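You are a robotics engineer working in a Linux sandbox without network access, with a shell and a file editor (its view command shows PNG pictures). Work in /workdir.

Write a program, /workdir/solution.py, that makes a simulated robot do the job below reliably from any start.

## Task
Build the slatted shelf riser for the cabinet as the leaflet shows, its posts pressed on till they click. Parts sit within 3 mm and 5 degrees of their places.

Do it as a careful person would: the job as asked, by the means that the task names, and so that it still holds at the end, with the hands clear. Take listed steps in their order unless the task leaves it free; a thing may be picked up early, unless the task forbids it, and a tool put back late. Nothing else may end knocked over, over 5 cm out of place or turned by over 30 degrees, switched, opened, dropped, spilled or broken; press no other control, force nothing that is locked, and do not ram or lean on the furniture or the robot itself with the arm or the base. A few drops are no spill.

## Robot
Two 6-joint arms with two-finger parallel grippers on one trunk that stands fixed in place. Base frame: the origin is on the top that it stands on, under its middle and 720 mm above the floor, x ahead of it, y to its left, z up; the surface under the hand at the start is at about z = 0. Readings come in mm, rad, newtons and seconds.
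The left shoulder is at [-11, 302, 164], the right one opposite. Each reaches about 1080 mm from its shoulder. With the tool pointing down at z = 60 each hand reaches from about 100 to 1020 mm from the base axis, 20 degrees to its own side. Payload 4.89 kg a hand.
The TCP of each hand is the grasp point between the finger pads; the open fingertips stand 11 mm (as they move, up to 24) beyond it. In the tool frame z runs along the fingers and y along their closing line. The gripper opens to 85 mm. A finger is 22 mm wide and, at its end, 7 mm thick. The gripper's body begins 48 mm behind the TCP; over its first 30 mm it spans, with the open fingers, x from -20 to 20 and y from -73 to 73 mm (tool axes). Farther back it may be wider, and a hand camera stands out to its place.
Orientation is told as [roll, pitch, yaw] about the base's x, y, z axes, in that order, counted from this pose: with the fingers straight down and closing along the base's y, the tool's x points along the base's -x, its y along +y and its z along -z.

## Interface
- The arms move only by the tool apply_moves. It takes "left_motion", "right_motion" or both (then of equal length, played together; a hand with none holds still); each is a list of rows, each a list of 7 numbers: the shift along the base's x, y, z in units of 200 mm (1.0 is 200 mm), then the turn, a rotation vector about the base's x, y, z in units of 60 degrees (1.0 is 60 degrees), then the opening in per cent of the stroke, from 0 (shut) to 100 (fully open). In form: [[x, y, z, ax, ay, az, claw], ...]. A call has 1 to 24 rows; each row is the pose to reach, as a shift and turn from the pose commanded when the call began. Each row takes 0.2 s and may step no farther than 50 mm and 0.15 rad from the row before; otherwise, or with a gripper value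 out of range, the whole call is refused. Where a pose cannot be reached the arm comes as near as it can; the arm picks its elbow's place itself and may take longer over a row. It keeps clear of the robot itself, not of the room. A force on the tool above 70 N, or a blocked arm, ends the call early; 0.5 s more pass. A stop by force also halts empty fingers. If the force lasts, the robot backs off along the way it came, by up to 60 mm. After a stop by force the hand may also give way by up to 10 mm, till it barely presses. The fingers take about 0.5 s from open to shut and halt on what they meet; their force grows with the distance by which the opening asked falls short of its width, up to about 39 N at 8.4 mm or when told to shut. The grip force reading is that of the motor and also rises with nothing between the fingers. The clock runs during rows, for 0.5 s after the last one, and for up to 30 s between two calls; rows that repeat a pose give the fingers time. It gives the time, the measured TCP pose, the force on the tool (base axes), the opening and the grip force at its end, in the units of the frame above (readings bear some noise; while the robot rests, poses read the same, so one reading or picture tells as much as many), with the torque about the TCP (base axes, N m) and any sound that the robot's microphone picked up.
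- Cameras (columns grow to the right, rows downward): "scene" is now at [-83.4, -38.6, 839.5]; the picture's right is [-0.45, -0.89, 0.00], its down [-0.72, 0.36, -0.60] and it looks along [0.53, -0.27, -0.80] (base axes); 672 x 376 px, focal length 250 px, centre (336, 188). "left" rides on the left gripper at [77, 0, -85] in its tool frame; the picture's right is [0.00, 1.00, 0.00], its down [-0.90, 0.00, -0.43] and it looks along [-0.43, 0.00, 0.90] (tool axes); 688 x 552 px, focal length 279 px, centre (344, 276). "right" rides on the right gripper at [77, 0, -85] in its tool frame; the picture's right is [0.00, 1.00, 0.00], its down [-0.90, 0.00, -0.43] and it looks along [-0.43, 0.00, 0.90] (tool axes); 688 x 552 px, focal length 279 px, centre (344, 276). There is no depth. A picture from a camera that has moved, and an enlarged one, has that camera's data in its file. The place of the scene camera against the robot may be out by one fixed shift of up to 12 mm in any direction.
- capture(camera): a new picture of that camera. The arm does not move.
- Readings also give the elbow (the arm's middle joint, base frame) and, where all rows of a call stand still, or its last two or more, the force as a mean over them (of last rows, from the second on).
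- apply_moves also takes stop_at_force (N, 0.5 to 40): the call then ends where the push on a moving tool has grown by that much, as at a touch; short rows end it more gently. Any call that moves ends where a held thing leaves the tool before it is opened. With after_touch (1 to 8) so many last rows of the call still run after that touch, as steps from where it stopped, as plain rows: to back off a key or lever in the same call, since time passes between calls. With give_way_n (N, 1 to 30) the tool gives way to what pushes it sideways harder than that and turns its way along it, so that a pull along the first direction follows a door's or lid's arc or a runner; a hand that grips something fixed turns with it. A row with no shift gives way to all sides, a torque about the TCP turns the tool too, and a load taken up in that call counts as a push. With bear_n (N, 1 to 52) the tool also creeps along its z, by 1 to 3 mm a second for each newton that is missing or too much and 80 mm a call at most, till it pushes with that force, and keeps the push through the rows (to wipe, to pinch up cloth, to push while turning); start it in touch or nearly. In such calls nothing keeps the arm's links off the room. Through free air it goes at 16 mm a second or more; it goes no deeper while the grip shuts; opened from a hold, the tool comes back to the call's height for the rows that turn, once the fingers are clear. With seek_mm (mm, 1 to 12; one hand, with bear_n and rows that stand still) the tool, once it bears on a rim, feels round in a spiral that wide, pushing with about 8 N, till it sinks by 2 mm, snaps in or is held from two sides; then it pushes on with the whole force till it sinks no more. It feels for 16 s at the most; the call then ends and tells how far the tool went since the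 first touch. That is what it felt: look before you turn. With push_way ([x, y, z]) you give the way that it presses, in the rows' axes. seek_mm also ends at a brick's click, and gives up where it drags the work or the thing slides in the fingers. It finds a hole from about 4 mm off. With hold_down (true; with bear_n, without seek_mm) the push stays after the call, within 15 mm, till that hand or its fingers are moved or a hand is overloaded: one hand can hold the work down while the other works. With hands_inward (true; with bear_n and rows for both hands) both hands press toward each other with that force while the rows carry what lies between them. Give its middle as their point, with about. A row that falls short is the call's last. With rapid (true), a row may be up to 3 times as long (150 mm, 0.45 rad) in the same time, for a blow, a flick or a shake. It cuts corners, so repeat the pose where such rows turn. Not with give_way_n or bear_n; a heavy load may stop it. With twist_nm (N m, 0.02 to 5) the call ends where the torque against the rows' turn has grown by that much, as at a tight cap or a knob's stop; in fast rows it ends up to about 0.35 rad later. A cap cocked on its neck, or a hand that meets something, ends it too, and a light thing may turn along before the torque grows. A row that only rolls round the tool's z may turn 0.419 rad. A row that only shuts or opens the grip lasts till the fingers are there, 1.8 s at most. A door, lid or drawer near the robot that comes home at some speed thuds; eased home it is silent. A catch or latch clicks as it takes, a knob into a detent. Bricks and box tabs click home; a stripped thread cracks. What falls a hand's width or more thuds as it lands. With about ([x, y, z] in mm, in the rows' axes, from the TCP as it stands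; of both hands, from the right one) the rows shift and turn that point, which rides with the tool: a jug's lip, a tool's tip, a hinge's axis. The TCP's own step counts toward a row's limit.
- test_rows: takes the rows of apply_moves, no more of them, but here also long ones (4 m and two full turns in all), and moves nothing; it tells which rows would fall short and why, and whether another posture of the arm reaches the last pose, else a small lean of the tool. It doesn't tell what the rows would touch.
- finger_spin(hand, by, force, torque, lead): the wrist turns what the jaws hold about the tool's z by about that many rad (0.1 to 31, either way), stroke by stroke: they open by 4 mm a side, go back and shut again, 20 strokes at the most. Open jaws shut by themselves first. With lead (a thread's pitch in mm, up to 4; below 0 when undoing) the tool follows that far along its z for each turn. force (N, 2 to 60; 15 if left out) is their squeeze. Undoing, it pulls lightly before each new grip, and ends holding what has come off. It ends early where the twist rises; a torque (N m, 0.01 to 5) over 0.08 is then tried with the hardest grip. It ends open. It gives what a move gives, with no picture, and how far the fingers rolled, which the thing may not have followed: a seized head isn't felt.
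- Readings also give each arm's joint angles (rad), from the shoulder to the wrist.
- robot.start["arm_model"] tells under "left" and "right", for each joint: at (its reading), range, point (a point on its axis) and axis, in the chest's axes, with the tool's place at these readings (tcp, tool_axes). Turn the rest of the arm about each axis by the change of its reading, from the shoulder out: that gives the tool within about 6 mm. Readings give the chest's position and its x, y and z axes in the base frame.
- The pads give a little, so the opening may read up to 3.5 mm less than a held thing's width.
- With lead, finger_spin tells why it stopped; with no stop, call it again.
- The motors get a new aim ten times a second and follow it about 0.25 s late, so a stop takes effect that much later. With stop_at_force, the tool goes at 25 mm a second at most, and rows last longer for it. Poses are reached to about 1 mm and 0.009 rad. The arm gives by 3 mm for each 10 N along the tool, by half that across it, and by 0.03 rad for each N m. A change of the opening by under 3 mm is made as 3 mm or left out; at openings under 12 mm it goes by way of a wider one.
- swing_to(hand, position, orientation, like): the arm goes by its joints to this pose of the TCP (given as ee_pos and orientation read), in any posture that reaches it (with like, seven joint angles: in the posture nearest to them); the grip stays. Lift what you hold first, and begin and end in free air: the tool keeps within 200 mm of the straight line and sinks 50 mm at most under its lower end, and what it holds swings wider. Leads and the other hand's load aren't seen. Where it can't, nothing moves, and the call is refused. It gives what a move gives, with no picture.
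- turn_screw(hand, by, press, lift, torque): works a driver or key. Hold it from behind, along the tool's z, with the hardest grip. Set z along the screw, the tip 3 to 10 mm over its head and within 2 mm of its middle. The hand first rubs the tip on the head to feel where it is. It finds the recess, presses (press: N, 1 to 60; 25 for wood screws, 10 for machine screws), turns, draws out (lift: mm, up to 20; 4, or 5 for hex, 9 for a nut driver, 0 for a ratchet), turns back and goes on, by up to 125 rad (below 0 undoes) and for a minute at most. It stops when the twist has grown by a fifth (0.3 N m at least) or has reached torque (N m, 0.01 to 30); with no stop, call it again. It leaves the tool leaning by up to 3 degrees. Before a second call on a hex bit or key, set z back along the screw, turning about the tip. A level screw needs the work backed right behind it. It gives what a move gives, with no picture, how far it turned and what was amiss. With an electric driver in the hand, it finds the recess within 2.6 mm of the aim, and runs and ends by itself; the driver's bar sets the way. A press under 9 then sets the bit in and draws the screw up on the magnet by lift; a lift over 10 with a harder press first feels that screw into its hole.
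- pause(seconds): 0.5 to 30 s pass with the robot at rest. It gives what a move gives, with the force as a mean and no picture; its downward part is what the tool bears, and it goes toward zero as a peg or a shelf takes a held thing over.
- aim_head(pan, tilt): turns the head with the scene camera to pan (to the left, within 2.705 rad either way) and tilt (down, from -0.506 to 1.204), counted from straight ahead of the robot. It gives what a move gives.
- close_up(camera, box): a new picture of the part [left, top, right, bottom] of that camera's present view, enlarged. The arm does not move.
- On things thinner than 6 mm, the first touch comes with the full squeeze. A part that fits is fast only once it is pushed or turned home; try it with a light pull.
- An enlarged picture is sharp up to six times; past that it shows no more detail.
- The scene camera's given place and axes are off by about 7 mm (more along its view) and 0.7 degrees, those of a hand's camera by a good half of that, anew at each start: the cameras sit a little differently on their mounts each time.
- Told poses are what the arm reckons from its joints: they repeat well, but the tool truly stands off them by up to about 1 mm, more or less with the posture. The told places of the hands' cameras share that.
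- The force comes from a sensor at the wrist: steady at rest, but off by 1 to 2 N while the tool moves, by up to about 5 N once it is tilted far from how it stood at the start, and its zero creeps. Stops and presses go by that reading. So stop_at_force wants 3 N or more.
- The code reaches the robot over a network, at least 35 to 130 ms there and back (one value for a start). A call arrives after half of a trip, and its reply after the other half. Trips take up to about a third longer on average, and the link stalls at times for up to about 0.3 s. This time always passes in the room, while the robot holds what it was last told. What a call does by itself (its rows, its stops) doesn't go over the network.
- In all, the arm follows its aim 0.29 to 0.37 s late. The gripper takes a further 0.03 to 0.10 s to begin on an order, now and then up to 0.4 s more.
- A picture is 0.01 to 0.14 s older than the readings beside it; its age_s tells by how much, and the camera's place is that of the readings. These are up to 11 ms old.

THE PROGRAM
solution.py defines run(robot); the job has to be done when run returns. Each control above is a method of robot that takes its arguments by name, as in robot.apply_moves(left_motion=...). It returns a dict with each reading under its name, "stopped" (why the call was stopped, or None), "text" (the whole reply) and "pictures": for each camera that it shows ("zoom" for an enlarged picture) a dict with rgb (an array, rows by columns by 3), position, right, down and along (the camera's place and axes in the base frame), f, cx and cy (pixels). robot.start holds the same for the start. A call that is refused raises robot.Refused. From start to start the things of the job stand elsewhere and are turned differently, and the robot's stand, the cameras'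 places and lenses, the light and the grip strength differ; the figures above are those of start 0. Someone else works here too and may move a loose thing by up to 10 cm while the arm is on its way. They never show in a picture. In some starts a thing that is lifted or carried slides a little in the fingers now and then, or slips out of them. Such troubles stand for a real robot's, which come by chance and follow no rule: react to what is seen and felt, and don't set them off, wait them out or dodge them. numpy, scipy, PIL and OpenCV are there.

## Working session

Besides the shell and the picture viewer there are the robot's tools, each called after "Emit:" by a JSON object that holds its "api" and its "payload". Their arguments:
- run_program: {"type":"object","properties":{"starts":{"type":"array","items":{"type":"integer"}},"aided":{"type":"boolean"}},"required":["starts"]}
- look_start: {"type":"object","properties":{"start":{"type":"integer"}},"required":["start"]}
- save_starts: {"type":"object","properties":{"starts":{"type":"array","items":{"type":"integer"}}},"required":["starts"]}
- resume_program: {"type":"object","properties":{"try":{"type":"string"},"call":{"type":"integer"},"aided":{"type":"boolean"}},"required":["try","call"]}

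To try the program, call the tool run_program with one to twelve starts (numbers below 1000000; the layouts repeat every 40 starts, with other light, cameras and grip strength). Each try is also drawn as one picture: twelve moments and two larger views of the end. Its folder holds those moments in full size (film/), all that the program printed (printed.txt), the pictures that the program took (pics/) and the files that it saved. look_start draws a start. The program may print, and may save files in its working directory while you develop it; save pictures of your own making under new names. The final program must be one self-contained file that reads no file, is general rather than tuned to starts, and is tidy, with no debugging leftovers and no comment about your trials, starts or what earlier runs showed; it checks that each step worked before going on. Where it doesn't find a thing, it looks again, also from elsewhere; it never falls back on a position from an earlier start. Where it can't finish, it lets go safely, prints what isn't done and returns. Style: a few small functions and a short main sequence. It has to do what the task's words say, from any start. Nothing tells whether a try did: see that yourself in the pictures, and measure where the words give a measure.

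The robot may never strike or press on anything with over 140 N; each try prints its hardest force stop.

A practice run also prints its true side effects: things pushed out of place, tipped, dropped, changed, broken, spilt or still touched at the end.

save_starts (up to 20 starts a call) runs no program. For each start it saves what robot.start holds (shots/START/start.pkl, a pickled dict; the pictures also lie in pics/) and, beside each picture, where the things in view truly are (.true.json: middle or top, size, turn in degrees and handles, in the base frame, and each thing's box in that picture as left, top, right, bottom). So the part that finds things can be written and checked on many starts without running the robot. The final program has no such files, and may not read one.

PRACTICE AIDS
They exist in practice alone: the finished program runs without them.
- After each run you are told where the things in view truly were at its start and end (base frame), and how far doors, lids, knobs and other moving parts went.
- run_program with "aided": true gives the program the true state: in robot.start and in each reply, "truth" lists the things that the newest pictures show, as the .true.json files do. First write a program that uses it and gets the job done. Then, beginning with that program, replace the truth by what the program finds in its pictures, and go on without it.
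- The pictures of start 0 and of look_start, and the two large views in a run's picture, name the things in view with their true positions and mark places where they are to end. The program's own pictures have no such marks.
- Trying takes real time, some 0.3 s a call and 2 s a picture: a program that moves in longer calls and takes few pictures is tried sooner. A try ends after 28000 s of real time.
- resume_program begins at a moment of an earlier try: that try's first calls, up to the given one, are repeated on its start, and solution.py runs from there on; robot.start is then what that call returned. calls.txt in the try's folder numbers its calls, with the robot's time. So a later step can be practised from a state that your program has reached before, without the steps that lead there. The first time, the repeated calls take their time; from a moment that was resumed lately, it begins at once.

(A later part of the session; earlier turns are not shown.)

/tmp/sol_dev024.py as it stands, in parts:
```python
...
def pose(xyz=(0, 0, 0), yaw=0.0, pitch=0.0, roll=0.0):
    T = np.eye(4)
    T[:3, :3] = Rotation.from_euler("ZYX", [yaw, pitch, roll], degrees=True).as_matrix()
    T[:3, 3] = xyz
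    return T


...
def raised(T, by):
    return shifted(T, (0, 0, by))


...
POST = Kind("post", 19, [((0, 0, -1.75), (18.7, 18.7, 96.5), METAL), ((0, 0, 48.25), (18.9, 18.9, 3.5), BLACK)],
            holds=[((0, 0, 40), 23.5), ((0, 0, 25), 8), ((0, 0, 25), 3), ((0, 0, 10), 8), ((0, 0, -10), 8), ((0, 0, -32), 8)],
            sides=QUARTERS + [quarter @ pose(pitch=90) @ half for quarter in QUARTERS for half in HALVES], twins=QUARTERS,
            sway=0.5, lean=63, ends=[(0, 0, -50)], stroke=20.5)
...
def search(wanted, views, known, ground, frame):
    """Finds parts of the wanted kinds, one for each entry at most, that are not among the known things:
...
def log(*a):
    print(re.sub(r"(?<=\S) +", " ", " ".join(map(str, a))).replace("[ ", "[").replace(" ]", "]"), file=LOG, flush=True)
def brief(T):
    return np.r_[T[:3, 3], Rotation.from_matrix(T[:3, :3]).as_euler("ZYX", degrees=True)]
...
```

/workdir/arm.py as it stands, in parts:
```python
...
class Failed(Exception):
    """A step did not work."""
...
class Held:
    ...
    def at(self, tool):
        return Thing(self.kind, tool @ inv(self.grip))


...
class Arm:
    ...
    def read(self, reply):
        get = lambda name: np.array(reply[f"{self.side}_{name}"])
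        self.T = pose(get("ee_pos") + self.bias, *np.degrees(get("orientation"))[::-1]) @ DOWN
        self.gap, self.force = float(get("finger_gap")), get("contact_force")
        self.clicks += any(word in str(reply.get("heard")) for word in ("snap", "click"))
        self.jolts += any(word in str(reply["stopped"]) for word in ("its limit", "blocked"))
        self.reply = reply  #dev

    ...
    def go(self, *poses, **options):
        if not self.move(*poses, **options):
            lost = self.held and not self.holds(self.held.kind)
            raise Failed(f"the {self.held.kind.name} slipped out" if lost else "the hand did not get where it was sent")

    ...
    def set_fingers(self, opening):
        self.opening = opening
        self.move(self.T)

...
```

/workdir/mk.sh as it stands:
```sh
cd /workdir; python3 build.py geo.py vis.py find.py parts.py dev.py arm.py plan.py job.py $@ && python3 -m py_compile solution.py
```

Emit:
{"api": "run_program", "payload": {"starts": [104,160,161,162,163,164,165,166,168,169,170,172]}}

```text
start 104: the program ran to its end; ended at 489 s after 312 calls; force stops 0; side effects: none; picture: runs/030_start104/film.png
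truly, at the start (base frame, mm): riser frame middle [339.0, -507.0, 19.0], turned -88.0 degrees; side rail middle [243.0, -814.0, 27.0], turned 80.0 degrees; side rail middle [301.0, -920.0, 25.0], turned 110.0 degrees; slat middle [333.0, -137.0, 19.0], turned -1.0 degrees; slat middle [332.0, -184.0, 19.0], turned -1.0 degrees; slat middle [332.0, -231.0, 19.0], turned -1.0 degrees; slat middle [331.0, -278.0, 19.0], turned -1.0 degrees; slat middle [331.0, -325.0, 19.0], turned -1.0 degrees; corner post middle [289.0, -692.0, 54.0], turned -91.0 degrees; corner post middle [288.0, -752.0, 54.0], turned -91.0 degrees; corner post middle [389.0, -694.0, 54.0], turned -91.0 degrees; corner post middle [388.0, -754.0, 54.0], turned -91.0 degrees; parts tray middle [338.0, -783.0, 11.0], turned -91.0 degrees; parts tray middle [332.0, -231.0, 7.0], turned -91.0 degrees; yellow t-shirt middle [182.0, 100.0, 22.0], its own corners (two of the hem, then the upper outer ends) [[131.0, 77.0, 3.0], [186.0, 106.0, 2.0], [214.0, 38.0, 1.0], [138.0, 215.0, 1.0]], the middle of its top edge [227.0, 135.0, 2.0], 22% lying open
truly, at the end (base frame, mm): riser frame middle [383.0, -508.0, 19.0], turned -88.0 degrees; side rail middle [386.0, -619.0, 124.0], turned 92.0 degrees; side rail middle [379.0, -398.0, 124.0], turned 92.0 degrees; slat middle [343.0, -510.0, 141.0], turned -89.0 degrees; slat middle [303.0, -511.0, 141.0], turned -88.0 degrees; slat middle [383.0, -508.0, 141.0], turned -88.0 degrees; slat middle [423.0, -507.0, 141.0], turned -88.0 degrees; slat middle [463.0, -506.0, 141.0], turned -88.0 degrees; corner post middle [472.0, -616.0, 67.0], turned -89.0 degrees; corner post middle [464.0, -395.0, 67.0], turned -89.0 degrees; corner post middle [294.0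, -400.0, 67.0], turned -88.0 degrees; leaflet middle [616.0, -507.0, 133.0], turned -93.0 degrees; parts tray middle [338.0, -783.0, 11.0], turned -91.0 degrees
Looking again: the slat slipped out.
The riser is built.

start 160: the program ran to its end; ended at 443 s after 299 calls; force stops 0; side effects: none; picture: runs/030_start160/film.png
truly, at the start (base frame, mm): riser frame middle [290.0, -450.0, 19.0], turned -90.0 degrees; side rail middle [333.0, -755.0, 29.0], turned 98.0 degrees; side rail middle [286.0, -889.0, 25.0], turned 54.0 degrees; slat middle [266.0, -62.0, 19.0], turned 0.0 degrees; slat middle [266.0, -109.0, 19.0], turned 0.0 degrees; slat middle [266.0, -156.0, 19.0], turned 0.0 degrees; slat middle [266.0, -203.0, 19.0], turned 0.0 degrees; slat middle [266.0, -250.0, 19.0], turned 0.0 degrees; corner post middle [222.0, -648.0, 54.0], turned -87.0 degrees; corner post middle [225.0, -708.0, 54.0], turned -87.0 degrees; corner post middle [322.0, -643.0, 54.0], turned -87.0 degrees; corner post middle [325.0, -702.0, 54.0], turned -87.0 degrees; parts tray middle [277.0, -735.0, 11.0], turned -87.0 degrees; leaflet middle [580.0, -411.0, 133.0], turned -91.0 degrees; parts tray middle [266.0, -156.0, 7.0], turned -90.0 degrees
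truly, at the end (base frame, mm): riser frame middle [375.0, -475.0, 19.0], turned -89.0 degrees; side rail middle [377.0, -586.0, 124.0], turned 91.0 degrees; side rail middle [374.0, -365.0, 124.0], turned 91.0 degrees; slat middle [296.0, -477.0, 141.0], turned -89.0 degrees; slat middle [336.0, -476.0, 141.0], turned -89.0 degrees; slat middle [376.0, -476.0, 141.0], turned -89.0 degrees; slat middle [416.0, -474.0, 141.0], turned -89.0 degrees; slat middle [456.0, -474.0, 141.0], turned -89.0 degrees; corner post middle [462.0, -584.0, 67.0], turned -90.0 degrees; corner post middle [459.0, -363.0, 67.0], turned -90.0 degrees; leaflet middle [580.0, -411.0, 133.0], turned -91.0 degrees; parts tray middle [277.0, -735.0, 11.0], turned -87.0 degrees
The riser is built.

start 161: the program ran to its end; ended at 554 s after 346 calls; force stops 0; side effects: none; picture: runs/030_start161/film.png
truly, at the start (base frame, mm): riser frame middle [332.0, -472.0, 19.0], turned -3.0 degrees; side rail middle [259.0, -768.0, 27.0], turned -92.0 degrees; side rail middle [387.0, -866.0, 24.0], turned -131.0 degrees; slat middle [311.0, -94.0, 19.0], turned -4.0 degrees; slat middle [307.0, -141.0, 19.0], turned -4.0 degrees; slat middle [303.0, -188.0, 19.0], turned -4.0 degrees; slat middle [300.0, -235.0, 19.0], turned -4.0 degrees; slat middle [296.0, -282.0, 19.0], turned -4.0 degrees; corner post middle [290.0, -640.0, 54.0], turned -90.0 degrees; corner post middle [290.0, -700.0, 54.0], turned -90.0 degrees; corner post middle [390.0, -640.0, 54.0], turned -90.0 degrees; corner post middle [390.0, -700.0, 54.0], turned -90.0 degrees; parts tray middle [340.0, -730.0, 11.0], turned -90.0 degrees; parts tray middle [303.0, -188.0, 7.0], turned -94.0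 degrees; yellow t-shirt middle [182.0, 150.0, 22.0], its own corners (two of the hem, then the upper outer ends) [[131.0, 127.0, 3.0], [186.0, 156.0, 2.0], [214.0, 88.0, 1.0], [138.0, 265.0, 1.0]], the middle of its top edge [227.0, 185.0, 2.0], 22% lying open
truly, at the end (base frame, mm): riser frame middle [379.0, -436.0, 19.0], turned -3.0 degrees; side rail middle [490.0, -442.0, 124.0], turned -3.0 degrees; side rail middle [269.0, -430.0, 124.0], turned -3.0 degrees; slat middle [384.0, -356.0, 141.0], turned -3.0 degrees; slat middle [382.0, -396.0, 141.0], turned -3.0 degrees; slat middle [376.0, -516.0, 141.0], turned -3.0 degrees; slat middle [380.0, -436.0, 141.0], turned -3.0 degrees; slat middle [378.0, -476.0, 141.0], turned -3.0 degrees; corner post middle [485.0, -527.0, 67.0], turned -93.0 degrees; corner post middle [494.0, -356.0, 67.0], turned -93.0 degrees; corner post middle [264.0, -515.0, 67.0], turned -93.0 degrees; corner post middle [274.0, -344.0, 67.0], turned -93.0 degrees; leaflet middle [619.0, -541.0, 133.0], turned -86.0 degrees; parts tray middle [340.0, -730.0, 11.0], turned -90.0 degrees; yellow t-shirt middle [182.0, 150.0, 22.0], its own corners (two of the hem, then the upper outer ends) [[131.0, 127.0, 3.0], [186.0, 156.0, 2.0], [214.0, 88.0, 1.0], [138.0, 265.0, 1.0]], the middle of its top edge [227.0, 185.0, 2.0], 22% lying open; parts tray middle [303.0, -188.0, 7.0], turned -94.0 degrees
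Looking again: the slat slipped out.
Looking again: the slat slipped out.
The riser is built.

start 162: the program ran to its end; ended at 469 s after 305 calls; force stops 0; side effects: none; picture: runs/030_start162/film.png
truly, at the start (base frame, mm): riser frame middle [356.0, -463.0, 19.0], turned -8.0 degrees; side rail middle [223.0, -745.0, 21.0], turned 111.0 degrees; side rail middle [308.0, -859.0, 25.0], turned 115.0 degrees; slat middle [324.0, -62.0, 19.0], turned 0.0 degrees; slat middle [324.0, -109.0, 19.0], turned 0.0 degrees; slat middle [324.0, -156.0, 19.0], turned 0.0 degrees; slat middle [324.0, -203.0, 19.0], turned 0.0 degrees; slat middle [324.0, -250.0, 19.0], turned 0.0 degrees; corner post middle [257.0, -648.0, 54.0], turned -86.0 degrees; corner post middle [261.0, -704.0, 55.0], turned -89.0 degrees; corner post middle [357.0, -641.0, 54.0], turned -86.0 degrees; corner post middle [361.0, -701.0, 54.0], turned -86.0 degrees; leaflet middle [618.0, -539.0, 133.0], turned -87.0 degrees; parts tray middle [324.0, -156.0, 7.0], turned -90.0 degrees; parts tray middle [313.0, -734.0, 11.0], turned -86.0 degrees; yellow t-shirt middle [182.0, 150.0, 22.0], its own corners (two of the hem, then the upper outer ends) [[131.0, 127.0, 3.0], [186.0, 156.0, 2.0], [214.0, 88.0, 1.0], [138.0, 265.0, 1.0]], the middle of its top edge [227.0, 185.0, 2.0], 22% lying open
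truly, at the end (base frame, mm): riser frame middle [387.0, -410.0, 19.0], turned 2.0 degrees; side rail middle [277.0, -413.0, 124.0], turned -178.0 degrees; side rail middle [497.0, -407.0, 124.0], turned 2.0 degrees; slat middle [385.0, -329.0, 141.0], turned 1.0 degrees; slat middle [386.0, -369.0, 141.0], turned 1.0 degrees; slat middle [387.0, -409.0, 141.0], turned 2.0 degrees; slat middle [388.0, -449.0, 141.0], turned 1.0 degrees; slat middle [389.0, -490.0, 141.0], turned 1.0 degrees; corner post middle [500.0, -492.0, 67.0], turned -88.0 degrees; corner post middle [495.0, -321.0, 67.0], turned -88.0 degrees; corner post middle [279.0, -499.0, 67.0], turned -89.0 degrees; corner post middle [274.0, -328.0, 67.0], turned -88.0 degrees; leaflet middle [618.0, -539.0, 133.0], turned -87.0 degrees; yellow t-shirt middle [182.0, 150.0, 22.0], its own corners (two of the hem, then the upper outer ends) [[131.0, 127.0, 3.0], [186.0, 156.0, 2.0], [214.0, 88.0, 1.0], [138.0, 265.0, 1.0]], the middle of its top edge [227.0, 185.0, 2.0], 22% lying open; parts tray middle [313.0, -734.0, 11.0], turned -86.0 degrees; parts tray middle [324.0, -156.0, 7.0], turned -90.0 degrees
The riser is built.

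start 163: the program ran to its end; ended at 456 s after 286 calls; force stops 0; side effects: none; picture: runs/030_start163/film.png
truly, at the start (base frame, mm): riser frame middle [336.0, -455.0, 19.0], turned -89.0 degrees; side rail middle [406.0, -810.0, 27.0], turned 96.0 degrees; side rail middle [402.0, -872.0, 22.0], turned -71.0 degrees; slat middle [296.0, -58.0, 19.0], turned 6.0 degrees; slat middle [300.0, -105.0, 19.0], turned 6.0 degrees; slat middle [305.0, -152.0, 19.0], turned 6.0 degrees; slat middle [310.0, -199.0, 19.0], turned 6.0 degrees; slat middle [315.0, -245.0, 19.0], turned 6.0 degrees; corner post middle [252.0, -655.0, 54.0], turned -85.0 degrees; corner post middle [257.0, -715.0, 54.0], turned -85.0 degrees; corner post middle [351.0, -647.0, 54.0], turned -85.0 degrees; corner post middle [357.0, -706.0, 54.0], turned -85.0 degrees; parts tray middle [305.0, -152.0, 7.0], turned -84.0 degrees; parts tray middle [310.0, -741.0, 11.0], turned -85.0 degrees; yellow t-shirt middle [182.0, 150.0, 22.0], its own corners (two of the hem, then the upper outer ends) [[131.0, 127.0, 3.0], [186.0, 156.0, 2.0], [214.0, 88.0, 1.0], [138.0, 265.0, 1.0]], the middle of its top edge [227.0, 185.0, 2.0], 22% lying open
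truly, at the end (base frame, mm): riser frame middle [386.0, -473.0, 19.0], turned -88.0 degrees; side rail middle [389.0, -583.0, 124.0], turned 92.0 degrees; side rail middle [383.0, -363.0, 124.0], turned -88.0 degrees; slat middle [307.0, -476.0, 141.0], turned -88.0 degrees; slat middle [347.0, -474.0, 141.0], turned -88.0 degrees; slat middle [386.0, -473.0, 141.0], turned -89.0 degrees; slat middle [427.0, -472.0, 141.0], turned -88.0 degrees; slat middle [467.0, -471.0, 141.0], turned -88.0 degrees; corner post middle [475.0, -580.0, 67.0], turned -88.0 degrees; corner post middle [468.0, -360.0, 67.0], turned -89.0 degrees; leaflet middle [604.0, -437.0, 133.0], turned -89.0 degrees; parts tray middle [310.0, -741.0, 11.0], turned -85.0 degrees; yellow t-shirt middle [182.0, 150.0, 22.0], its own corners (two of the hem, then the upper outer ends) [[131.0, 127.0, 3.0], [186.0, 156.0, 2.0], [214.0, 88.0, 1.0], [138.0, 265.0, 1.0]], the middle of its top edge [227.0, 185.0, 2.0], 22% lying open
The riser is built.

start 164: the program ran to its end; ended at 473 s after 297 calls; force stops 0; side effects: none; picture: runs/030_start164/film.png
truly, at the start (base frame, mm): riser frame middle [336.0, -449.0, 19.0], turned -95.0 degrees; side rail middle [308.0, -781.0, 29.0], turned -95.0 degrees; side rail middle [250.0, -819.0, 29.0], turned 87.0 degrees; slat middle [320.0, -58.0, 19.0], turned 1.0 degrees; slat middle [321.0, -105.0, 19.0], turned 1.0 degrees; slat middle [322.0, -152.0, 19.0], turned 1.0 degrees; slat middle [323.0, -199.0, 19.0], turned 1.0 degrees; slat middle [325.0, -246.0, 19.0], turned 1.0 degrees; corner post middle [268.0, -653.0, 54.0], turned -95.0 degrees; corner post middle [263.0, -712.0, 54.0], turned -95.0 degrees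; corner post middle [367.0, -661.0, 54.0], turned -95.0 degrees; corner post middle [363.0, -720.0, 54.0], turned -95.0 degrees; parts tray middle [322.0, -152.0, 7.0], turned -89.0 degrees; leaflet middle [607.0, -510.0, 133.0], turned -85.0 degrees; yellow t-shirt middle [182.0, 150.0, 22.0], its own corners (two of the hem, then the upper outer ends) [[131.0, 127.0, 3.0], [186.0, 156.0, 2.0], [214.0, 88.0, 1.0], [138.0, 265.0, 1.0]], the middle of its top edge [227.0, 185.0, 2.0], 22% lying open
truly, at the end (base frame, mm): riser frame middle [390.0, -458.0, 19.0], turned -89.0 degrees; side rail middle [391.0, -569.0, 124.0], turned -89.0 degrees; side rail middle [389.0, -348.0, 124.0], turned 90.0 degrees; slat middle [311.0, -460.0, 141.0], turned -89.0 degrees; slat middle [351.0, -459.0, 141.0], turned -90.0 degrees; slat middle [391.0, -458.0, 141.0], turned -89.0 degrees; slat middle [431.0, -458.0, 141.0], turned -89.0 degrees; slat middle [471.0, -458.0, 141.0], turned -89.0 degrees; corner post middle [477.0, -568.0, 67.0], turned -90.0 degrees; corner post middle [474.0, -347.0, 67.0], turned -89.0 degrees; corner post middle [303.0, -349.0, 67.0], turned -89.0 degrees; leaflet middle [607.0, -510.0, 133.0], turned -85.0 degrees; parts tray middle [310.0, -746.0, 11.0], turned -95.0 degrees; yellow t-shirt middle [182.0, 150.0, 22.0], its own corners (two of the hem, then the upper outer ends) [[131.0, 127.0, 3.0], [186.0, 156.0, 2.0], [214.0, 88.0, 1.0], [138.0, 265.0, 1.0]], the middle of its top edge [227.0, 185.0, 2.0], 22% lying open
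The riser is built.

start 165: the program ran to its end; ended at 435 s after 295 calls; force stops 0; side effects: none; picture: runs/030_start165/film.png
truly, at the start (base frame, mm): riser frame middle [354.0, -444.0, 19.0], turned -165.0 degrees; side rail middle [320.0, -787.0, 29.0], turned -91.0 degrees; side rail middle [319.0, -842.0, 29.0], turned -91.0 degrees; slat middle [308.0, -59.0, 19.0], turned 5.0 degrees; slat middle [312.0, -106.0, 19.0], turned 5.0 degrees; slat middle [316.0, -153.0, 19.0], turned 5.0 degrees; slat middle [320.0, -200.0, 19.0], turned 5.0 degrees; slat middle [324.0, -246.0, 19.0], turned 5.0 degrees; corner post middle [273.0, -660.0, 54.0], turned -91.0 degrees; corner post middle [272.0, -720.0, 54.0], turned -91.0 degrees; corner post middle [373.0, -663.0, 54.0], turned -91.0 degrees; corner post middle [372.0, -723.0, 54.0], turned -91.0 degrees; parts tray middle [321.0, -752.0, 11.0], turned -91.0 degrees; parts tray middle [316.0, -153.0, 7.0], turned -85.0 degrees; yellow t-shirt middle [182.0, 150.0, 22.0], its own corners (two of the hem, then the upper outer ends) [[131.0, 127.0, 3.0], [186.0, 156.0, 2.0], [214.0, 88.0, 1.0], [138.0, 265.0, 1.0]], the middle of its top edge [227.0, 185.0, 2.0], 22% lying open
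truly, at the end (base frame, mm): riser frame middle [389.0, -397.0, 19.0], turned -175.0 degrees; side rail middle [499.0, -387.0, 124.0], turned -175.0 degrees; side rail middle [279.0, -407.0, 124.0], turned -175.0 degrees; slat middle [382.0, -318.0, 141.0], turned 5.0 degrees; slat middle [386.0, -357.0, 141.0], turned 5.0 degrees; slat middle [389.0, -398.0, 141.0], turned 5.0 degrees; slat middle [393.0, -437.0, 141.0], turned 5.0 degrees; slat middle [397.0, -477.0, 141.0], turned 5.0 degrees; corner post middle [507.0, -472.0, 67.0], turned -85.0 degrees; corner post middle [491.0, -302.0, 67.0], turned -85.0 degrees; corner post middle [286.0, -492.0, 67.0], turned -85.0 degrees; corner post middle [271.0, -322.0, 67.0], turned -85.0 degrees; leaflet middle [622.0, -466.0, 133.0], turned -93.0 degrees; yellow t-shirt middle [182.0, 150.0, 22.0], its own corners (two of the hem, then the upper outer ends) [[131.0, 127.0, 3.0], [186.0, 156.0, 2.0], [214.0, 88.0, 1.0], [138.0, 265.0, 1.0]], the middle of its top edge [227.0, 185.0, 2.0], 22% lying open; parts tray middle [316.0, -153.0, 7.0], turned -85.0 degrees
The riser is built.

start 166: the program ran to its end; ended at 528 s after 342 calls; force stops 0; side effects: none; picture: runs/030_start166/film.png
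truly, at the start (base frame, mm): riser frame middle [290.0, -450.0, 19.0], turned -90.0 degrees; side rail middle [268.0, -757.0, 29.0], turned -91.0 degrees; side rail middle [221.0, -868.0, 22.0], turned -97.0 degrees; slat middle [263.0, -60.0, 19.0], turned 4.0 degrees; slat middle [266.0, -107.0, 19.0], turned 4.0 degrees; slat middle [269.0, -154.0, 19.0], turned 4.0 degrees; slat middle [272.0, -201.0, 19.0], turned 4.0 degrees; slat middle [276.0, -248.0, 19.0], turned 4.0 degrees; corner post middle [221.0, -631.0, 54.0], turned -91.0 degrees; corner post middle [220.0, -691.0, 54.0], turned -91.0 degrees; corner post middle [321.0, -633.0, 54.0], turned -91.0 degrees; corner post middle [320.0, -693.0, 54.0], turned -91.0 degrees; leaflet middle [572.0, -417.0, 133.0], turned -87.0 degrees; parts tray middle [269.0, -154.0, 7.0], turned -86.0 degrees; parts tray middle [269.0, -722.0, 11.0], turned -91.0 degrees
truly, at the end (base frame, mm): riser frame middle [371.0, -463.0, 19.0], turned -88.0 degrees; side rail middle [375.0, -574.0, 124.0], turned -88.0 degrees; side rail middle [368.0, -353.0, 124.0], turned -88.0 degrees; slat middle [292.0, -465.0, 141.0], turned -88.0 degrees; slat middle [371.0, -463.0, 141.0], turned -88.0 degrees; slat middle [332.0, -465.0, 141.0], turned -88.0 degrees; slat middle [411.0, -462.0, 141.0], turned -88.0 degrees; slat middle [451.0, -460.0, 141.0], turned -88.0 degrees; corner post middle [460.0, -571.0, 67.0], turned -88.0 degrees; corner post middle [453.0, -350.0, 67.0], turned -88.0 degrees; corner post middle [289.0, -576.0, 67.0], turned -88.0 degrees; corner post middle [282.0, -355.0, 67.0], turned -88.0 degrees; leaflet middle [572.0, -417.0, 133.0], turned -87.0 degrees; parts tray middle [269.0, -722.0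, 11.0], turned -91.0 degrees
Looking again: the fingers did not shut on the frame.
Looking again: the slat slipped out.
The riser is built.

start 168: the program ran to its end; ended at 508 s after 323 calls; force stops 0; side effects: none; picture: runs/030_start168/film.png
truly, at the start (base frame, mm): riser frame middle [340.0, -450.0, 19.0], turned -90.0 degrees; side rail middle [233.0, -770.0, 26.0], turned 92.0 degrees; side rail middle [407.0, -874.0, 24.0], turned 162.0 degrees; slat middle [318.0, -61.0, 19.0], turned -2.0 degrees; slat middle [316.0, -108.0, 19.0], turned -2.0 degrees; slat middle [314.0, -155.0, 19.0], turned -2.0 degrees; slat middle [312.0, -202.0, 19.0], turned -2.0 degrees; slat middle [311.0, -249.0, 19.0], turned -2.0 degrees; corner post middle [283.0, -649.0, 54.0], turned -91.0 degrees; corner post middle [282.0, -708.0, 54.0], turned -91.0 degrees; corner post middle [383.0, -651.0, 54.0], turned -91.0 degrees; corner post middle [382.0, -711.0, 54.0], turned -91.0 degrees; parts tray middle [314.0, -155.0, 7.0], turned -92.0 degrees; parts tray middle [331.0, -740.0, 11.0], turned -91.0 degrees; yellow t-shirt middle [182.0, 150.0, 22.0], its own corners (two of the hem, then the upper outer ends) [[131.0, 127.0, 3.0], [186.0, 156.0, 2.0], [214.0, 88.0, 1.0], [138.0, 265.0, 1.0]], the middle of its top edge [227.0, 185.0, 2.0], 22% lying open
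truly, at the end (base frame, mm): riser frame middle [389.0, -474.0, 19.0], turned -90.0 degrees; side rail middle [388.0, -585.0, 124.0], turned 90.0 degrees; side rail middle [390.0, -364.0, 124.0], turned 90.0 degrees; slat middle [308.0, -475.0, 141.0], turned 90.0 degrees; slat middle [348.0, -475.0, 141.0], turned 90.0 degrees; slat middle [388.0, -475.0, 141.0], turned 90.0 degrees; slat middle [429.0, -475.0, 141.0], turned 90.0 degrees; slat middle [468.0, -476.0, 141.0], turned 90.0 degrees; corner post middle [474.0, -585.0, 67.0], turned -90.0 degrees; corner post middle [476.0, -364.0, 67.0], turned -90.0 degrees; corner post middle [303.0, -584.0, 67.0], turned -91.0 degrees; leaflet middle [626.0, -408.0, 133.0], turned -88.0 degrees; parts tray middle [314.0, -155.0, 7.0], turned -92.0 degrees; yellow t-shirt middle [182.0, 150.0, 22.0], its own corners (two of the hem, then the upper outer ends) [[131.0, 127.0, 3.0], [186.0, 156.0, 2.0], [214.0, 88.0, 1.0], [138.0, 265.0, 1.0]], the middle of its top edge [227.0, 185.0, 2.0], 22% lying open
Looking again: the frame has moved.
The riser is built.

start 169: the program ran to its end; ended at 489 s after 304 calls; force stops 0; side effects: none; picture: runs/030_start169/film.png
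truly, at the start (base frame, mm): riser frame middle [330.0, -456.0, 19.0], turned -88.0 degrees; side rail middle [340.0, -765.0, 29.0], turned -90.0 degrees; side rail middle [265.0, -873.0, 22.0], turned 81.0 degrees; slat middle [297.0, -71.0, 19.0], turned 3.0 degrees; slat middle [300.0, -118.0, 19.0], turned 3.0 degrees; slat middle [302.0, -165.0, 19.0], turned 3.0 degrees; slat middle [305.0, -212.0, 19.0], turned 3.0 degrees; slat middle [307.0, -259.0, 19.0], turned 3.0 degrees; corner post middle [290.0, -640.0, 54.0], turned -90.0 degrees; corner post middle [290.0, -700.0, 54.0], turned -90.0 degrees; corner post middle [390.0, -640.0, 54.0], turned -90.0 degrees; corner post middle [390.0, -700.0, 54.0], turned -90.0 degrees; parts tray middle [340.0, -730.0, 11.0], turned -90.0 degrees; parts tray middle [302.0, -165.0, 7.0], turned -87.0 degrees
truly, at the end (base frame, mm): riser frame middle [389.0, -462.0, 19.0], turned -87.0 degrees; side rail middle [395.0, -573.0, 124.0], turned -87.0 degrees; side rail middle [384.0, -352.0, 124.0], turned 93.0 degrees; slat middle [310.0, -466.0, 141.0], turned -87.0 degrees; slat middle [350.0, -465.0, 141.0], turned -87.0 degrees; slat middle [390.0, -462.0, 141.0], turned -87.0 degrees; slat middle [430.0, -460.0, 141.0], turned -87.0 degrees; slat middle [470.0, -458.0, 141.0], turned -87.0 degrees; corner post middle [480.0, -568.0, 67.0], turned -87.0 degrees; corner post middle [469.0, -347.0, 67.0], turned -86.0 degrees; corner post middle [310.0, -577.0, 67.0], turned -87.0 degrees; corner post middle [298.0, -356.0, 67.0], turned -87.0 degrees; leaflet middle [608.0, -492.0, 133.0], turned -88.0 degrees; parts tray middle [340.0, -730.0, 11.0], turned -90.0 degrees; yellow t-shirt middle [182.0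, 150.0, 22.0], its own corners (two of the hem, then the upper outer ends) [[131.0, 127.0, 3.0], [186.0, 156.0, 2.0], [214.0, 88.0, 1.0], [138.0, 265.0, 1.0]], the middle of its top edge [227.0, 185.0, 2.0], 22% lying open
The riser is built.

start 170: the program ran to its end; ended at 469 s after 291 calls; force stops 0; side effects: none; picture: runs/030_start170/film.png
truly, at the start (base frame, mm): riser frame middle [340.0, -450.0, 19.0], turned -90.0 degrees; side rail middle [403.0, -773.0, 27.0], turned 71.0 degrees; side rail middle [347.0, -891.0, 24.0], turned 121.0 degrees; slat middle [328.0, -60.0, 19.0], turned -2.0 degrees; slat middle [327.0, -107.0, 19.0], turned -2.0 degrees; slat middle [326.0, -154.0, 19.0], turned -2.0 degrees; slat middle [324.0, -201.0, 19.0], turned -2.0 degrees; slat middle [323.0, -248.0, 19.0], turned -2.0 degrees; corner post middle [268.0, -641.0, 54.0], turned -88.0 degrees; corner post middle [271.0, -701.0, 54.0], turned -88.0 degrees; corner post middle [368.0, -637.0, 54.0], turned -88.0 degrees; corner post middle [370.0, -697.0, 54.0], turned -88.0 degrees; parts tray middle [322.0, -729.0, 11.0], turned -88.0 degrees; parts tray middle [326.0, -154.0, 7.0], turned -92.0 degrees
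truly, at the end (base frame, mm): riser frame middle [389.0, -463.0, 19.0], turned -90.0 degrees; side rail middle [390.0, -574.0, 124.0], turned 90.0 degrees; side rail middle [389.0, -353.0, 124.0], turned 90.0 degrees; slat middle [310.0, -463.0, 141.0], turned -90.0 degrees; slat middle [350.0, -464.0, 141.0], turned -90.0 degrees; slat middle [390.0, -463.0, 141.0], turned -90.0 degrees; slat middle [430.0, -462.0, 141.0], turned -90.0 degrees; slat middle [470.0, -462.0, 141.0], turned -90.0 degrees; corner post middle [476.0, -573.0, 67.0], turned -90.0 degrees; corner post middle [474.0, -352.0, 67.0], turned -90.0 degrees; corner post middle [303.0, -353.0, 67.0], turned -90.0 degrees; leaflet middle [610.0, -462.0, 133.0], turned -93.0 degrees; parts tray middle [322.0, -729.0, 11.0], turned -88.0 degrees; yellow t-shirt middle [182.0, 150.0, 22.0], its own corners (two of the hem, then the upper outer ends) [[131.0, 127.0, 3.0], [186.0, 156.0, 2.0], [214.0, 88.0, 1.0], [138.0, 265.0, 1.0]], the middle of its top edge [227.0, 185.0, 2.0], 22% lying open
The riser is built.

start 172: the program ran to its end; ended at 430 s after 292 calls; force stops 0; side effects: none; picture: runs/030_start172/film.png
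truly, at the start (base frame, mm): riser frame middle [340.0, -500.0, 19.0], turned -90.0 degrees; side rail middle [334.0, -811.0, 29.0], turned -89.0 degrees; side rail middle [302.0, -941.0, 24.0], turned -59.0 degrees; slat middle [340.0, -126.0, 19.0], turned -2.0 degrees; slat middle [338.0, -173.0, 19.0], turned -2.0 degrees; slat middle [336.0, -220.0, 19.0], turned -2.0 degrees; slat middle [334.0, -267.0, 19.0], turned -2.0 degrees; slat middle [332.0, -313.0, 19.0], turned -2.0 degrees; corner post middle [283.0, -687.0, 54.0], turned -89.0 degrees; corner post middle [283.0, -747.0, 54.0], turned -89.0 degrees; corner post middle [383.0, -686.0, 54.0], turned -89.0 degrees; corner post middle [383.0, -746.0, 54.0], turned -89.0 degrees; leaflet middle [614.0, -490.0, 133.0], turned -92.0 degrees; parts tray middle [336.0, -220.0, 7.0], turned -92.0 degrees; parts tray middle [334.0, -776.0, 11.0], turned -89.0 degrees
truly, at the end (base frame, mm): riser frame middle [379.0, -505.0, 19.0], turned -89.0 degrees; side rail middle [380.0, -616.0, 124.0], turned -89.0 degrees; side rail middle [378.0, -395.0, 124.0], turned -89.0 degrees; slat middle [300.0, -507.0, 141.0], turned -89.0 degrees; slat middle [340.0, -506.0, 141.0], turned -89.0 degrees; slat middle [379.0, -506.0, 141.0], turned -89.0 degrees; slat middle [419.0, -505.0, 141.0], turned -89.0 degrees; slat middle [459.0, -504.0, 141.0], turned -89.0 degrees; corner post middle [465.0, -614.0, 67.0], turned -89.0 degrees; corner post middle [463.0, -394.0, 67.0], turned -89.0 degrees; corner post middle [294.0, -616.0, 67.0], turned -90.0 degrees; corner post middle [292.0, -395.0, 67.0], turned -89.0 degrees; leaflet middle [614.0, -490.0, 133.0], turned -92.0 degrees; parts tray middle [334.0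, -776.0, 11.0], turned -89.0 degrees
The riser is built.
```

```bash
cd /workdir; for s in 104 161 166; do echo "== $s"; grep -n -B7 "FAILED the slat slipped" runs/030_start$s/log.txt | cut -c1-260; done
```

```text
== 104
278-===== slat [343.52 -509.55 140.53]
279-plan slat 3 14 grip [15. 0. 20. 180. 0. 0.] 37 pick [319. -184. 38. -1. 0. 1.] put [343. -495. 160. -89. 0. -0.] [-42. 260. 402. 0. -0. -47.] z 141.0
280-  r t=388.4/2078 to [318.6 -185.3 93.2 -0.7 0.1 1.3] e [-0.2 -0. 0.2 0. -0.1 0.] F [-0.5 -0.1 1.] gap 36.8 
281-take 0.98 [(52, 52), (40, 40)] [-0.17 -0.11 0.04 0.02 0.02 0.01]
282-  r t=391.7/2086 to [318.7 -184. 38.3 -0.7 0.1 1.3] e [0.4 0.2 0. 0. -0.1 0.] F [-1. 0.2 1.3] gap 36.8 {'stop_at_force': 6} 
283-  r t=393.3/2091 to [319.1 -183.7 38.3 -0.7 0. 1.3] e [0. -0.1 0.1 -0. 0. 0.] F [-1. 0.1 1.] gap 22.1 
284-  r t=394.9/2096 to [319.1 -183.8 58.4 -0.7 0. 1.3] e [0.5 -0.3 -0.3 -0. 0. 0.] F [-0.4 0. 0.4] gap 0.0 {'stopped': 'stopped in row 4 (right hand): the held thing left the tool; the commanded pose is now the measured one'}
285:FAILED the slat slipped out
== 161
214-===== slat [374.78 -516.63 140.7]
215-plan slat 3 11 grip [-15. 0. 14. 180. 0. 0.] 37 pick [311. -284. 33. -4. -0. 0.] put [390. -517. 155. -3. 0. 0.] [-39. 317. 397. 0. -0. 36.] z 141.0
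216-  r t=325.2/1827 to [311. -283.8 88.3 -4.3 -0.1 0.3] e [0.1 0.6 -0.2 -0.1 0.1 0.2] F [-0.1 0. -0.3] gap 36.8 
217-take 0.97 [(48, 48), (27, 27)] [-0.03 -0.14 -0.12 -0. -0.15 0.04]
218-  r t=328.7/1838 to [311.2 -283.4 33.1 -4.3 0.1 0.3] e [0.3 -0.2 0.3 -0.1 -0.1 0.2] F [-0.3 -0.2 0.] gap 36.8 {'stop_at_force': 6} 
219-  r t=330.3/1842 to [311.5 -283.6 33.4 -4.1 0. 0.1] e [0. 0. 0.2 -0. 0. -0.5] F [-0.8 -0.1 0.8] gap 22.0 
220-  r t=331.8/1848 to [311.5 -283.6 53.6 -4.6 0. 0.1] e [-0.6 -0.1 -0.3 0. -0. 0.] F [-0.2 -0.2 -0.5] gap 0.0 {'stopped': 'stopped in row 4 (right hand): the held thing left the tool; the commanded pose is now the measured one'}
221:FAILED the slat slipped out
--
235-plan slat 3 11 grip [15. 0. 14. 180. 0. 0.] 37 pick [285. -235. 33. -4. 0. 5.] put [360. -516. 155. -3. 0. 0.] [-43. 285. 397. 0. 0. 40.] z 141.0
236-  r t=368.0/1973 to [284.5 -239.8 87.8 -4.3 0.1 4.7] e [0.3 -0.2 -0.2 -0. -0.1 0.3] F [-0.5 -0.3 0.5] gap 37.6 
237-take 0.98 [(52, 52), (40, 40)] [0.12 0.13 0.05 0.05 0.04 0.03]
238-  r t=371.6/1985 to [284.6 -235.4 33. -4.3 0. 4.7] e [-0.1 -0.2 0. 0. -0. 0.3] F [-0.7 0.3 0.2] gap 37.6 {'stop_at_force': 6} 
239-  r t=373.2/1992 to [284.5 -235.6 33.1 -4. 0. 4.7] e [0. 0. 0.1 0. 0. -0.5] F [-0.7 0.2 0.2] gap 22.4 
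240-  r t=374.8/1996 to [284.5 -235.6 53.2 -4.5 0. 4.7] e [0. 0.1 0.3 -0. -0. 0.] F [-0.4 0. -0.3] gap 22.4 
241-  r t=376.9/2003 to [359.7 -515.6 180. -3.2 0. 0.] e [-58.4 255.2 64.5 4.3 -0.7 -0.8] F [-0.4 0.2 -0.1] gap 0.0 {'stopped': 'stopped in row 7 (right hand): the held thing left the tool; the commanded pose is now the measured one'}
242:FAILED the slat slipped out
== 166
278-===== slat [371.75 -462.62 140.47]
279-plan slat 3 13 grip [-15. 0. 20. 0. 0. 0.] 37 pick [255. -154. 39. 4. -0. 0.] put [371. -448. 160. -88. 0. -0.] [-30. 282. 402. 0. 0. -58.] z 140.0
280-  r t=396.1/2123 to [255. -154.7 93.8 3.7 -0.1 0.5] e [-0.2 -0.6 0.6 -0.1 0.3 -0.1] F [-0.1 -0.6 0.2] gap 36.7 
281-take 0.98 [(52, 52), (40, 40)] [-0.32 0.14 -0.17 0. 0.21 0.07]
282-  r t=399.4/2130 to [254.8 -154.2 38.7 3.8 0.1 0.5] e [-0.2 -0.2 0.2 -0.1 0.1 -0.2] F [-0.2 -0.5 0.] gap 36.7 {'stop_at_force': 6} 
283-  r t=400.9/2135 to [254.6 -154.4 38.9 3.6 0.2 0.4] e [-0.2 -0.1 0. 0.1 -0.3 0.4] F [-0.2 -0.3 -0.3] gap 22.0 
284-  r t=402.2/2139 to [254.4 -154.5 58.9 4. -0.1 0.5] e [0.5 0.2 -0.2 0. -0.1 0.] F [-0.1 -0.1 -0.4] gap 0.0 {'stopped': 'stopped in row 4 (right hand): the held thing left the tool; the commanded pose is now the measured one'}
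285:FAILED the slat slipped out
```

```bash
cd /workdir && cat hook.py; python3 build.py --final geo.py vis.py find.py parts.py arm.py plan.py job.py && python3 -m py_compile solution.py && cp solution.py old/final_v30.py && wc solution.py && awk 'length>130' solution.py | wc -l && awk '{print length}' solution.py | sort -n | tail -3; python3 -m pyflakes solution.py 2>&1 | head; grep -n "log\b\|record\|imwrite\|#dev" solution.py; grep -h "FAILED" runs/0{18,22,23,24,29,30}_*/log.txt 2>/dev/null | sort | uniq -c | sort -rn
```

```text
_take, COUNT = take, {}
def take(bench, part, grip, opening):
    _take(bench, part, grip, opening)
    arm, kind = bench.arm, part.shape
    rng = np.random.default_rng(int(abs(arm.robot.start["left_ee_pos"][0]) * 10) + len(kind.name) + len(kind.boxes))
    COUNT[kind] = COUNT.get(kind, 0) + 1
    which = rng.integers(1, 5) if kind is POST else rng.integers(1, 3)
    if kind is not SLAT and COUNT[kind] == which:
        a = rng.uniform(0, 2 * np.pi)
        goal = shifted(arm.T, (8 * np.cos(a), 8 * np.sin(a), rng.uniform(5, 40))) @ pose(pitch=rng.uniform(-10, 10), roll=rng.uniform(-6, 6))
        arm.go(goal)
        log("DROP", kind.name, brief(arm.held.at(arm.T).T))
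        arm.set_fingers(kind.width + 12)
        arm.go(raised(arm.T, 30))
        arm.set_fingers(0)
        raise Failed("dropped on purpose")
_build = build
def build(bench, kind):
    if kind is POST:
        _build(bench, kind)
 1231  8028 61211 solution.py
2
130
132
134
python3.13: No module named pyflakes
278:    r, g, b = np.log(view.rgb + 8).transpose(2, 0, 1)
      9 FAILED the slat slipped out
      8 FAILED there is no free corner to slide the frame by
      8 FAILED the fingers did not shut on the slat
      8 FAILED something is in the fingers' way to the frame
      6 FAILED the hand did not get where it was sent
      4 FAILED something is in the fingers' way to the slat
      3 FAILED the fingers did not shut on the frame
      2 FAILED the post slipped out
      1 FAILED the rail slipped out
      1 FAILED the frame has moved
```

```bash
cd /workdir && python3 - <<'EOF'
import glob,re,numpy as np
for f in sorted(glob.glob('runs/0*_start*/log.txt')):
    L=open(f).read().split('\n')
    for i,l in enumerate(L):
        if 'held thing left' in l:
            kind=[x for x in L[:i] if x.startswith('plan ')]
            k=kind[-1].split()[1] if kind else '?'
            pick=re.search(r'pick \[(.*?)\]',kind[-1]) if kind else None
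            try:
                to=np.array(re.search(r'to \[(.*?)\]',l)[1].split(),float); e=np.array(re.search(r' e \[(.*?)\]',l)[1].split(),float)
                p=np.array(pick[1].split(),float)
                print(f.split('/')[1],k,'moved',(to[:3]+e[:3]-p[:3]).round(),re.search(r'row \d+',l)[0])
            except Exception as ex: print(f,k,ex)
EOF
```

```text
016_start41 slat moved [ 0. -0. 20.] row 4
016_start56 rail moved [ 0. -1. 21.] row 4
018_start50 slat moved [  0.  -1. 204.] row 6
018_start52 slat moved [-0.  0. 20.] row 4
019_start21 post moved [ 4. -7. 53.] row 4
021_start25 post moved [ 1.  0. 20.] row 4
021_start25 post moved [-58. -84. 153.] row 8
021_start32 post moved [ 20.  69. 214.] row 9
024_start113 post moved [188. 378.  99.] row 18
024_start113 slat moved [ -0.   1. 161.] row 4
024_start117 slat moved [  0.  -1. 194.] row 5
024_start136 slat moved [  3.  -3. 207.] row 6
024_start93 slat moved [ 16. -19. 207.] row 7
029_start138 post moved [  1.  -0. 151.] row 4
029_start62 rail moved [ 12.  16. 203.] row 7
029_start77 slat moved [ 39. -51. 208.] row 9
030_start104 slat moved [ 1. -0. 20.] row 4
030_start161 slat moved [-0.  0. 20.] row 4
030_start161 slat moved [ 16. -25. 212.] row 7
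030_start166 slat moved [-0. -0. 20.] row 4
```

```bash
cd /workdir && cat > hook.py <<'EOF'
_take, COUNT = take, {}
def take(bench, part, grip):
    _take(bench, part, grip)
    arm, kind = bench.arm, part.shape
    rng = np.random.default_rng(int(abs(arm.robot.start["left_ee_pos"][0]) * 10 + abs(arm.robot.start["right_ee_pos"][1]) * 10) + len(kind.name) + len(kind.boxes))
    COUNT[kind] = COUNT.get(kind, 0) + 1
    which = rng.integers(1, 5) if kind is POST else rng.integers(1, 3)
    if kind is POST and COUNT[kind] == which:
        arm.go(raised(arm.T, rng.uniform(20, 130)))
        log("DROP", kind.name, brief(arm.held.at(arm.T).T))
        arm.go(arm.T @ pose(pitch=rng.uniform(-4, 4), roll=rng.uniform(-3, 3)))
        arm.set_fingers(kind.width + 12)
        arm.go(raised(arm.T, 30))
        arm.set_fingers(0)
        raise Failed("dropped on purpose")
_build = build
def build(bench, kind):
    if kind is POST:
        _build(bench, kind)
EOF
sh mk.sh hook.py
```

```text
(no output)
```

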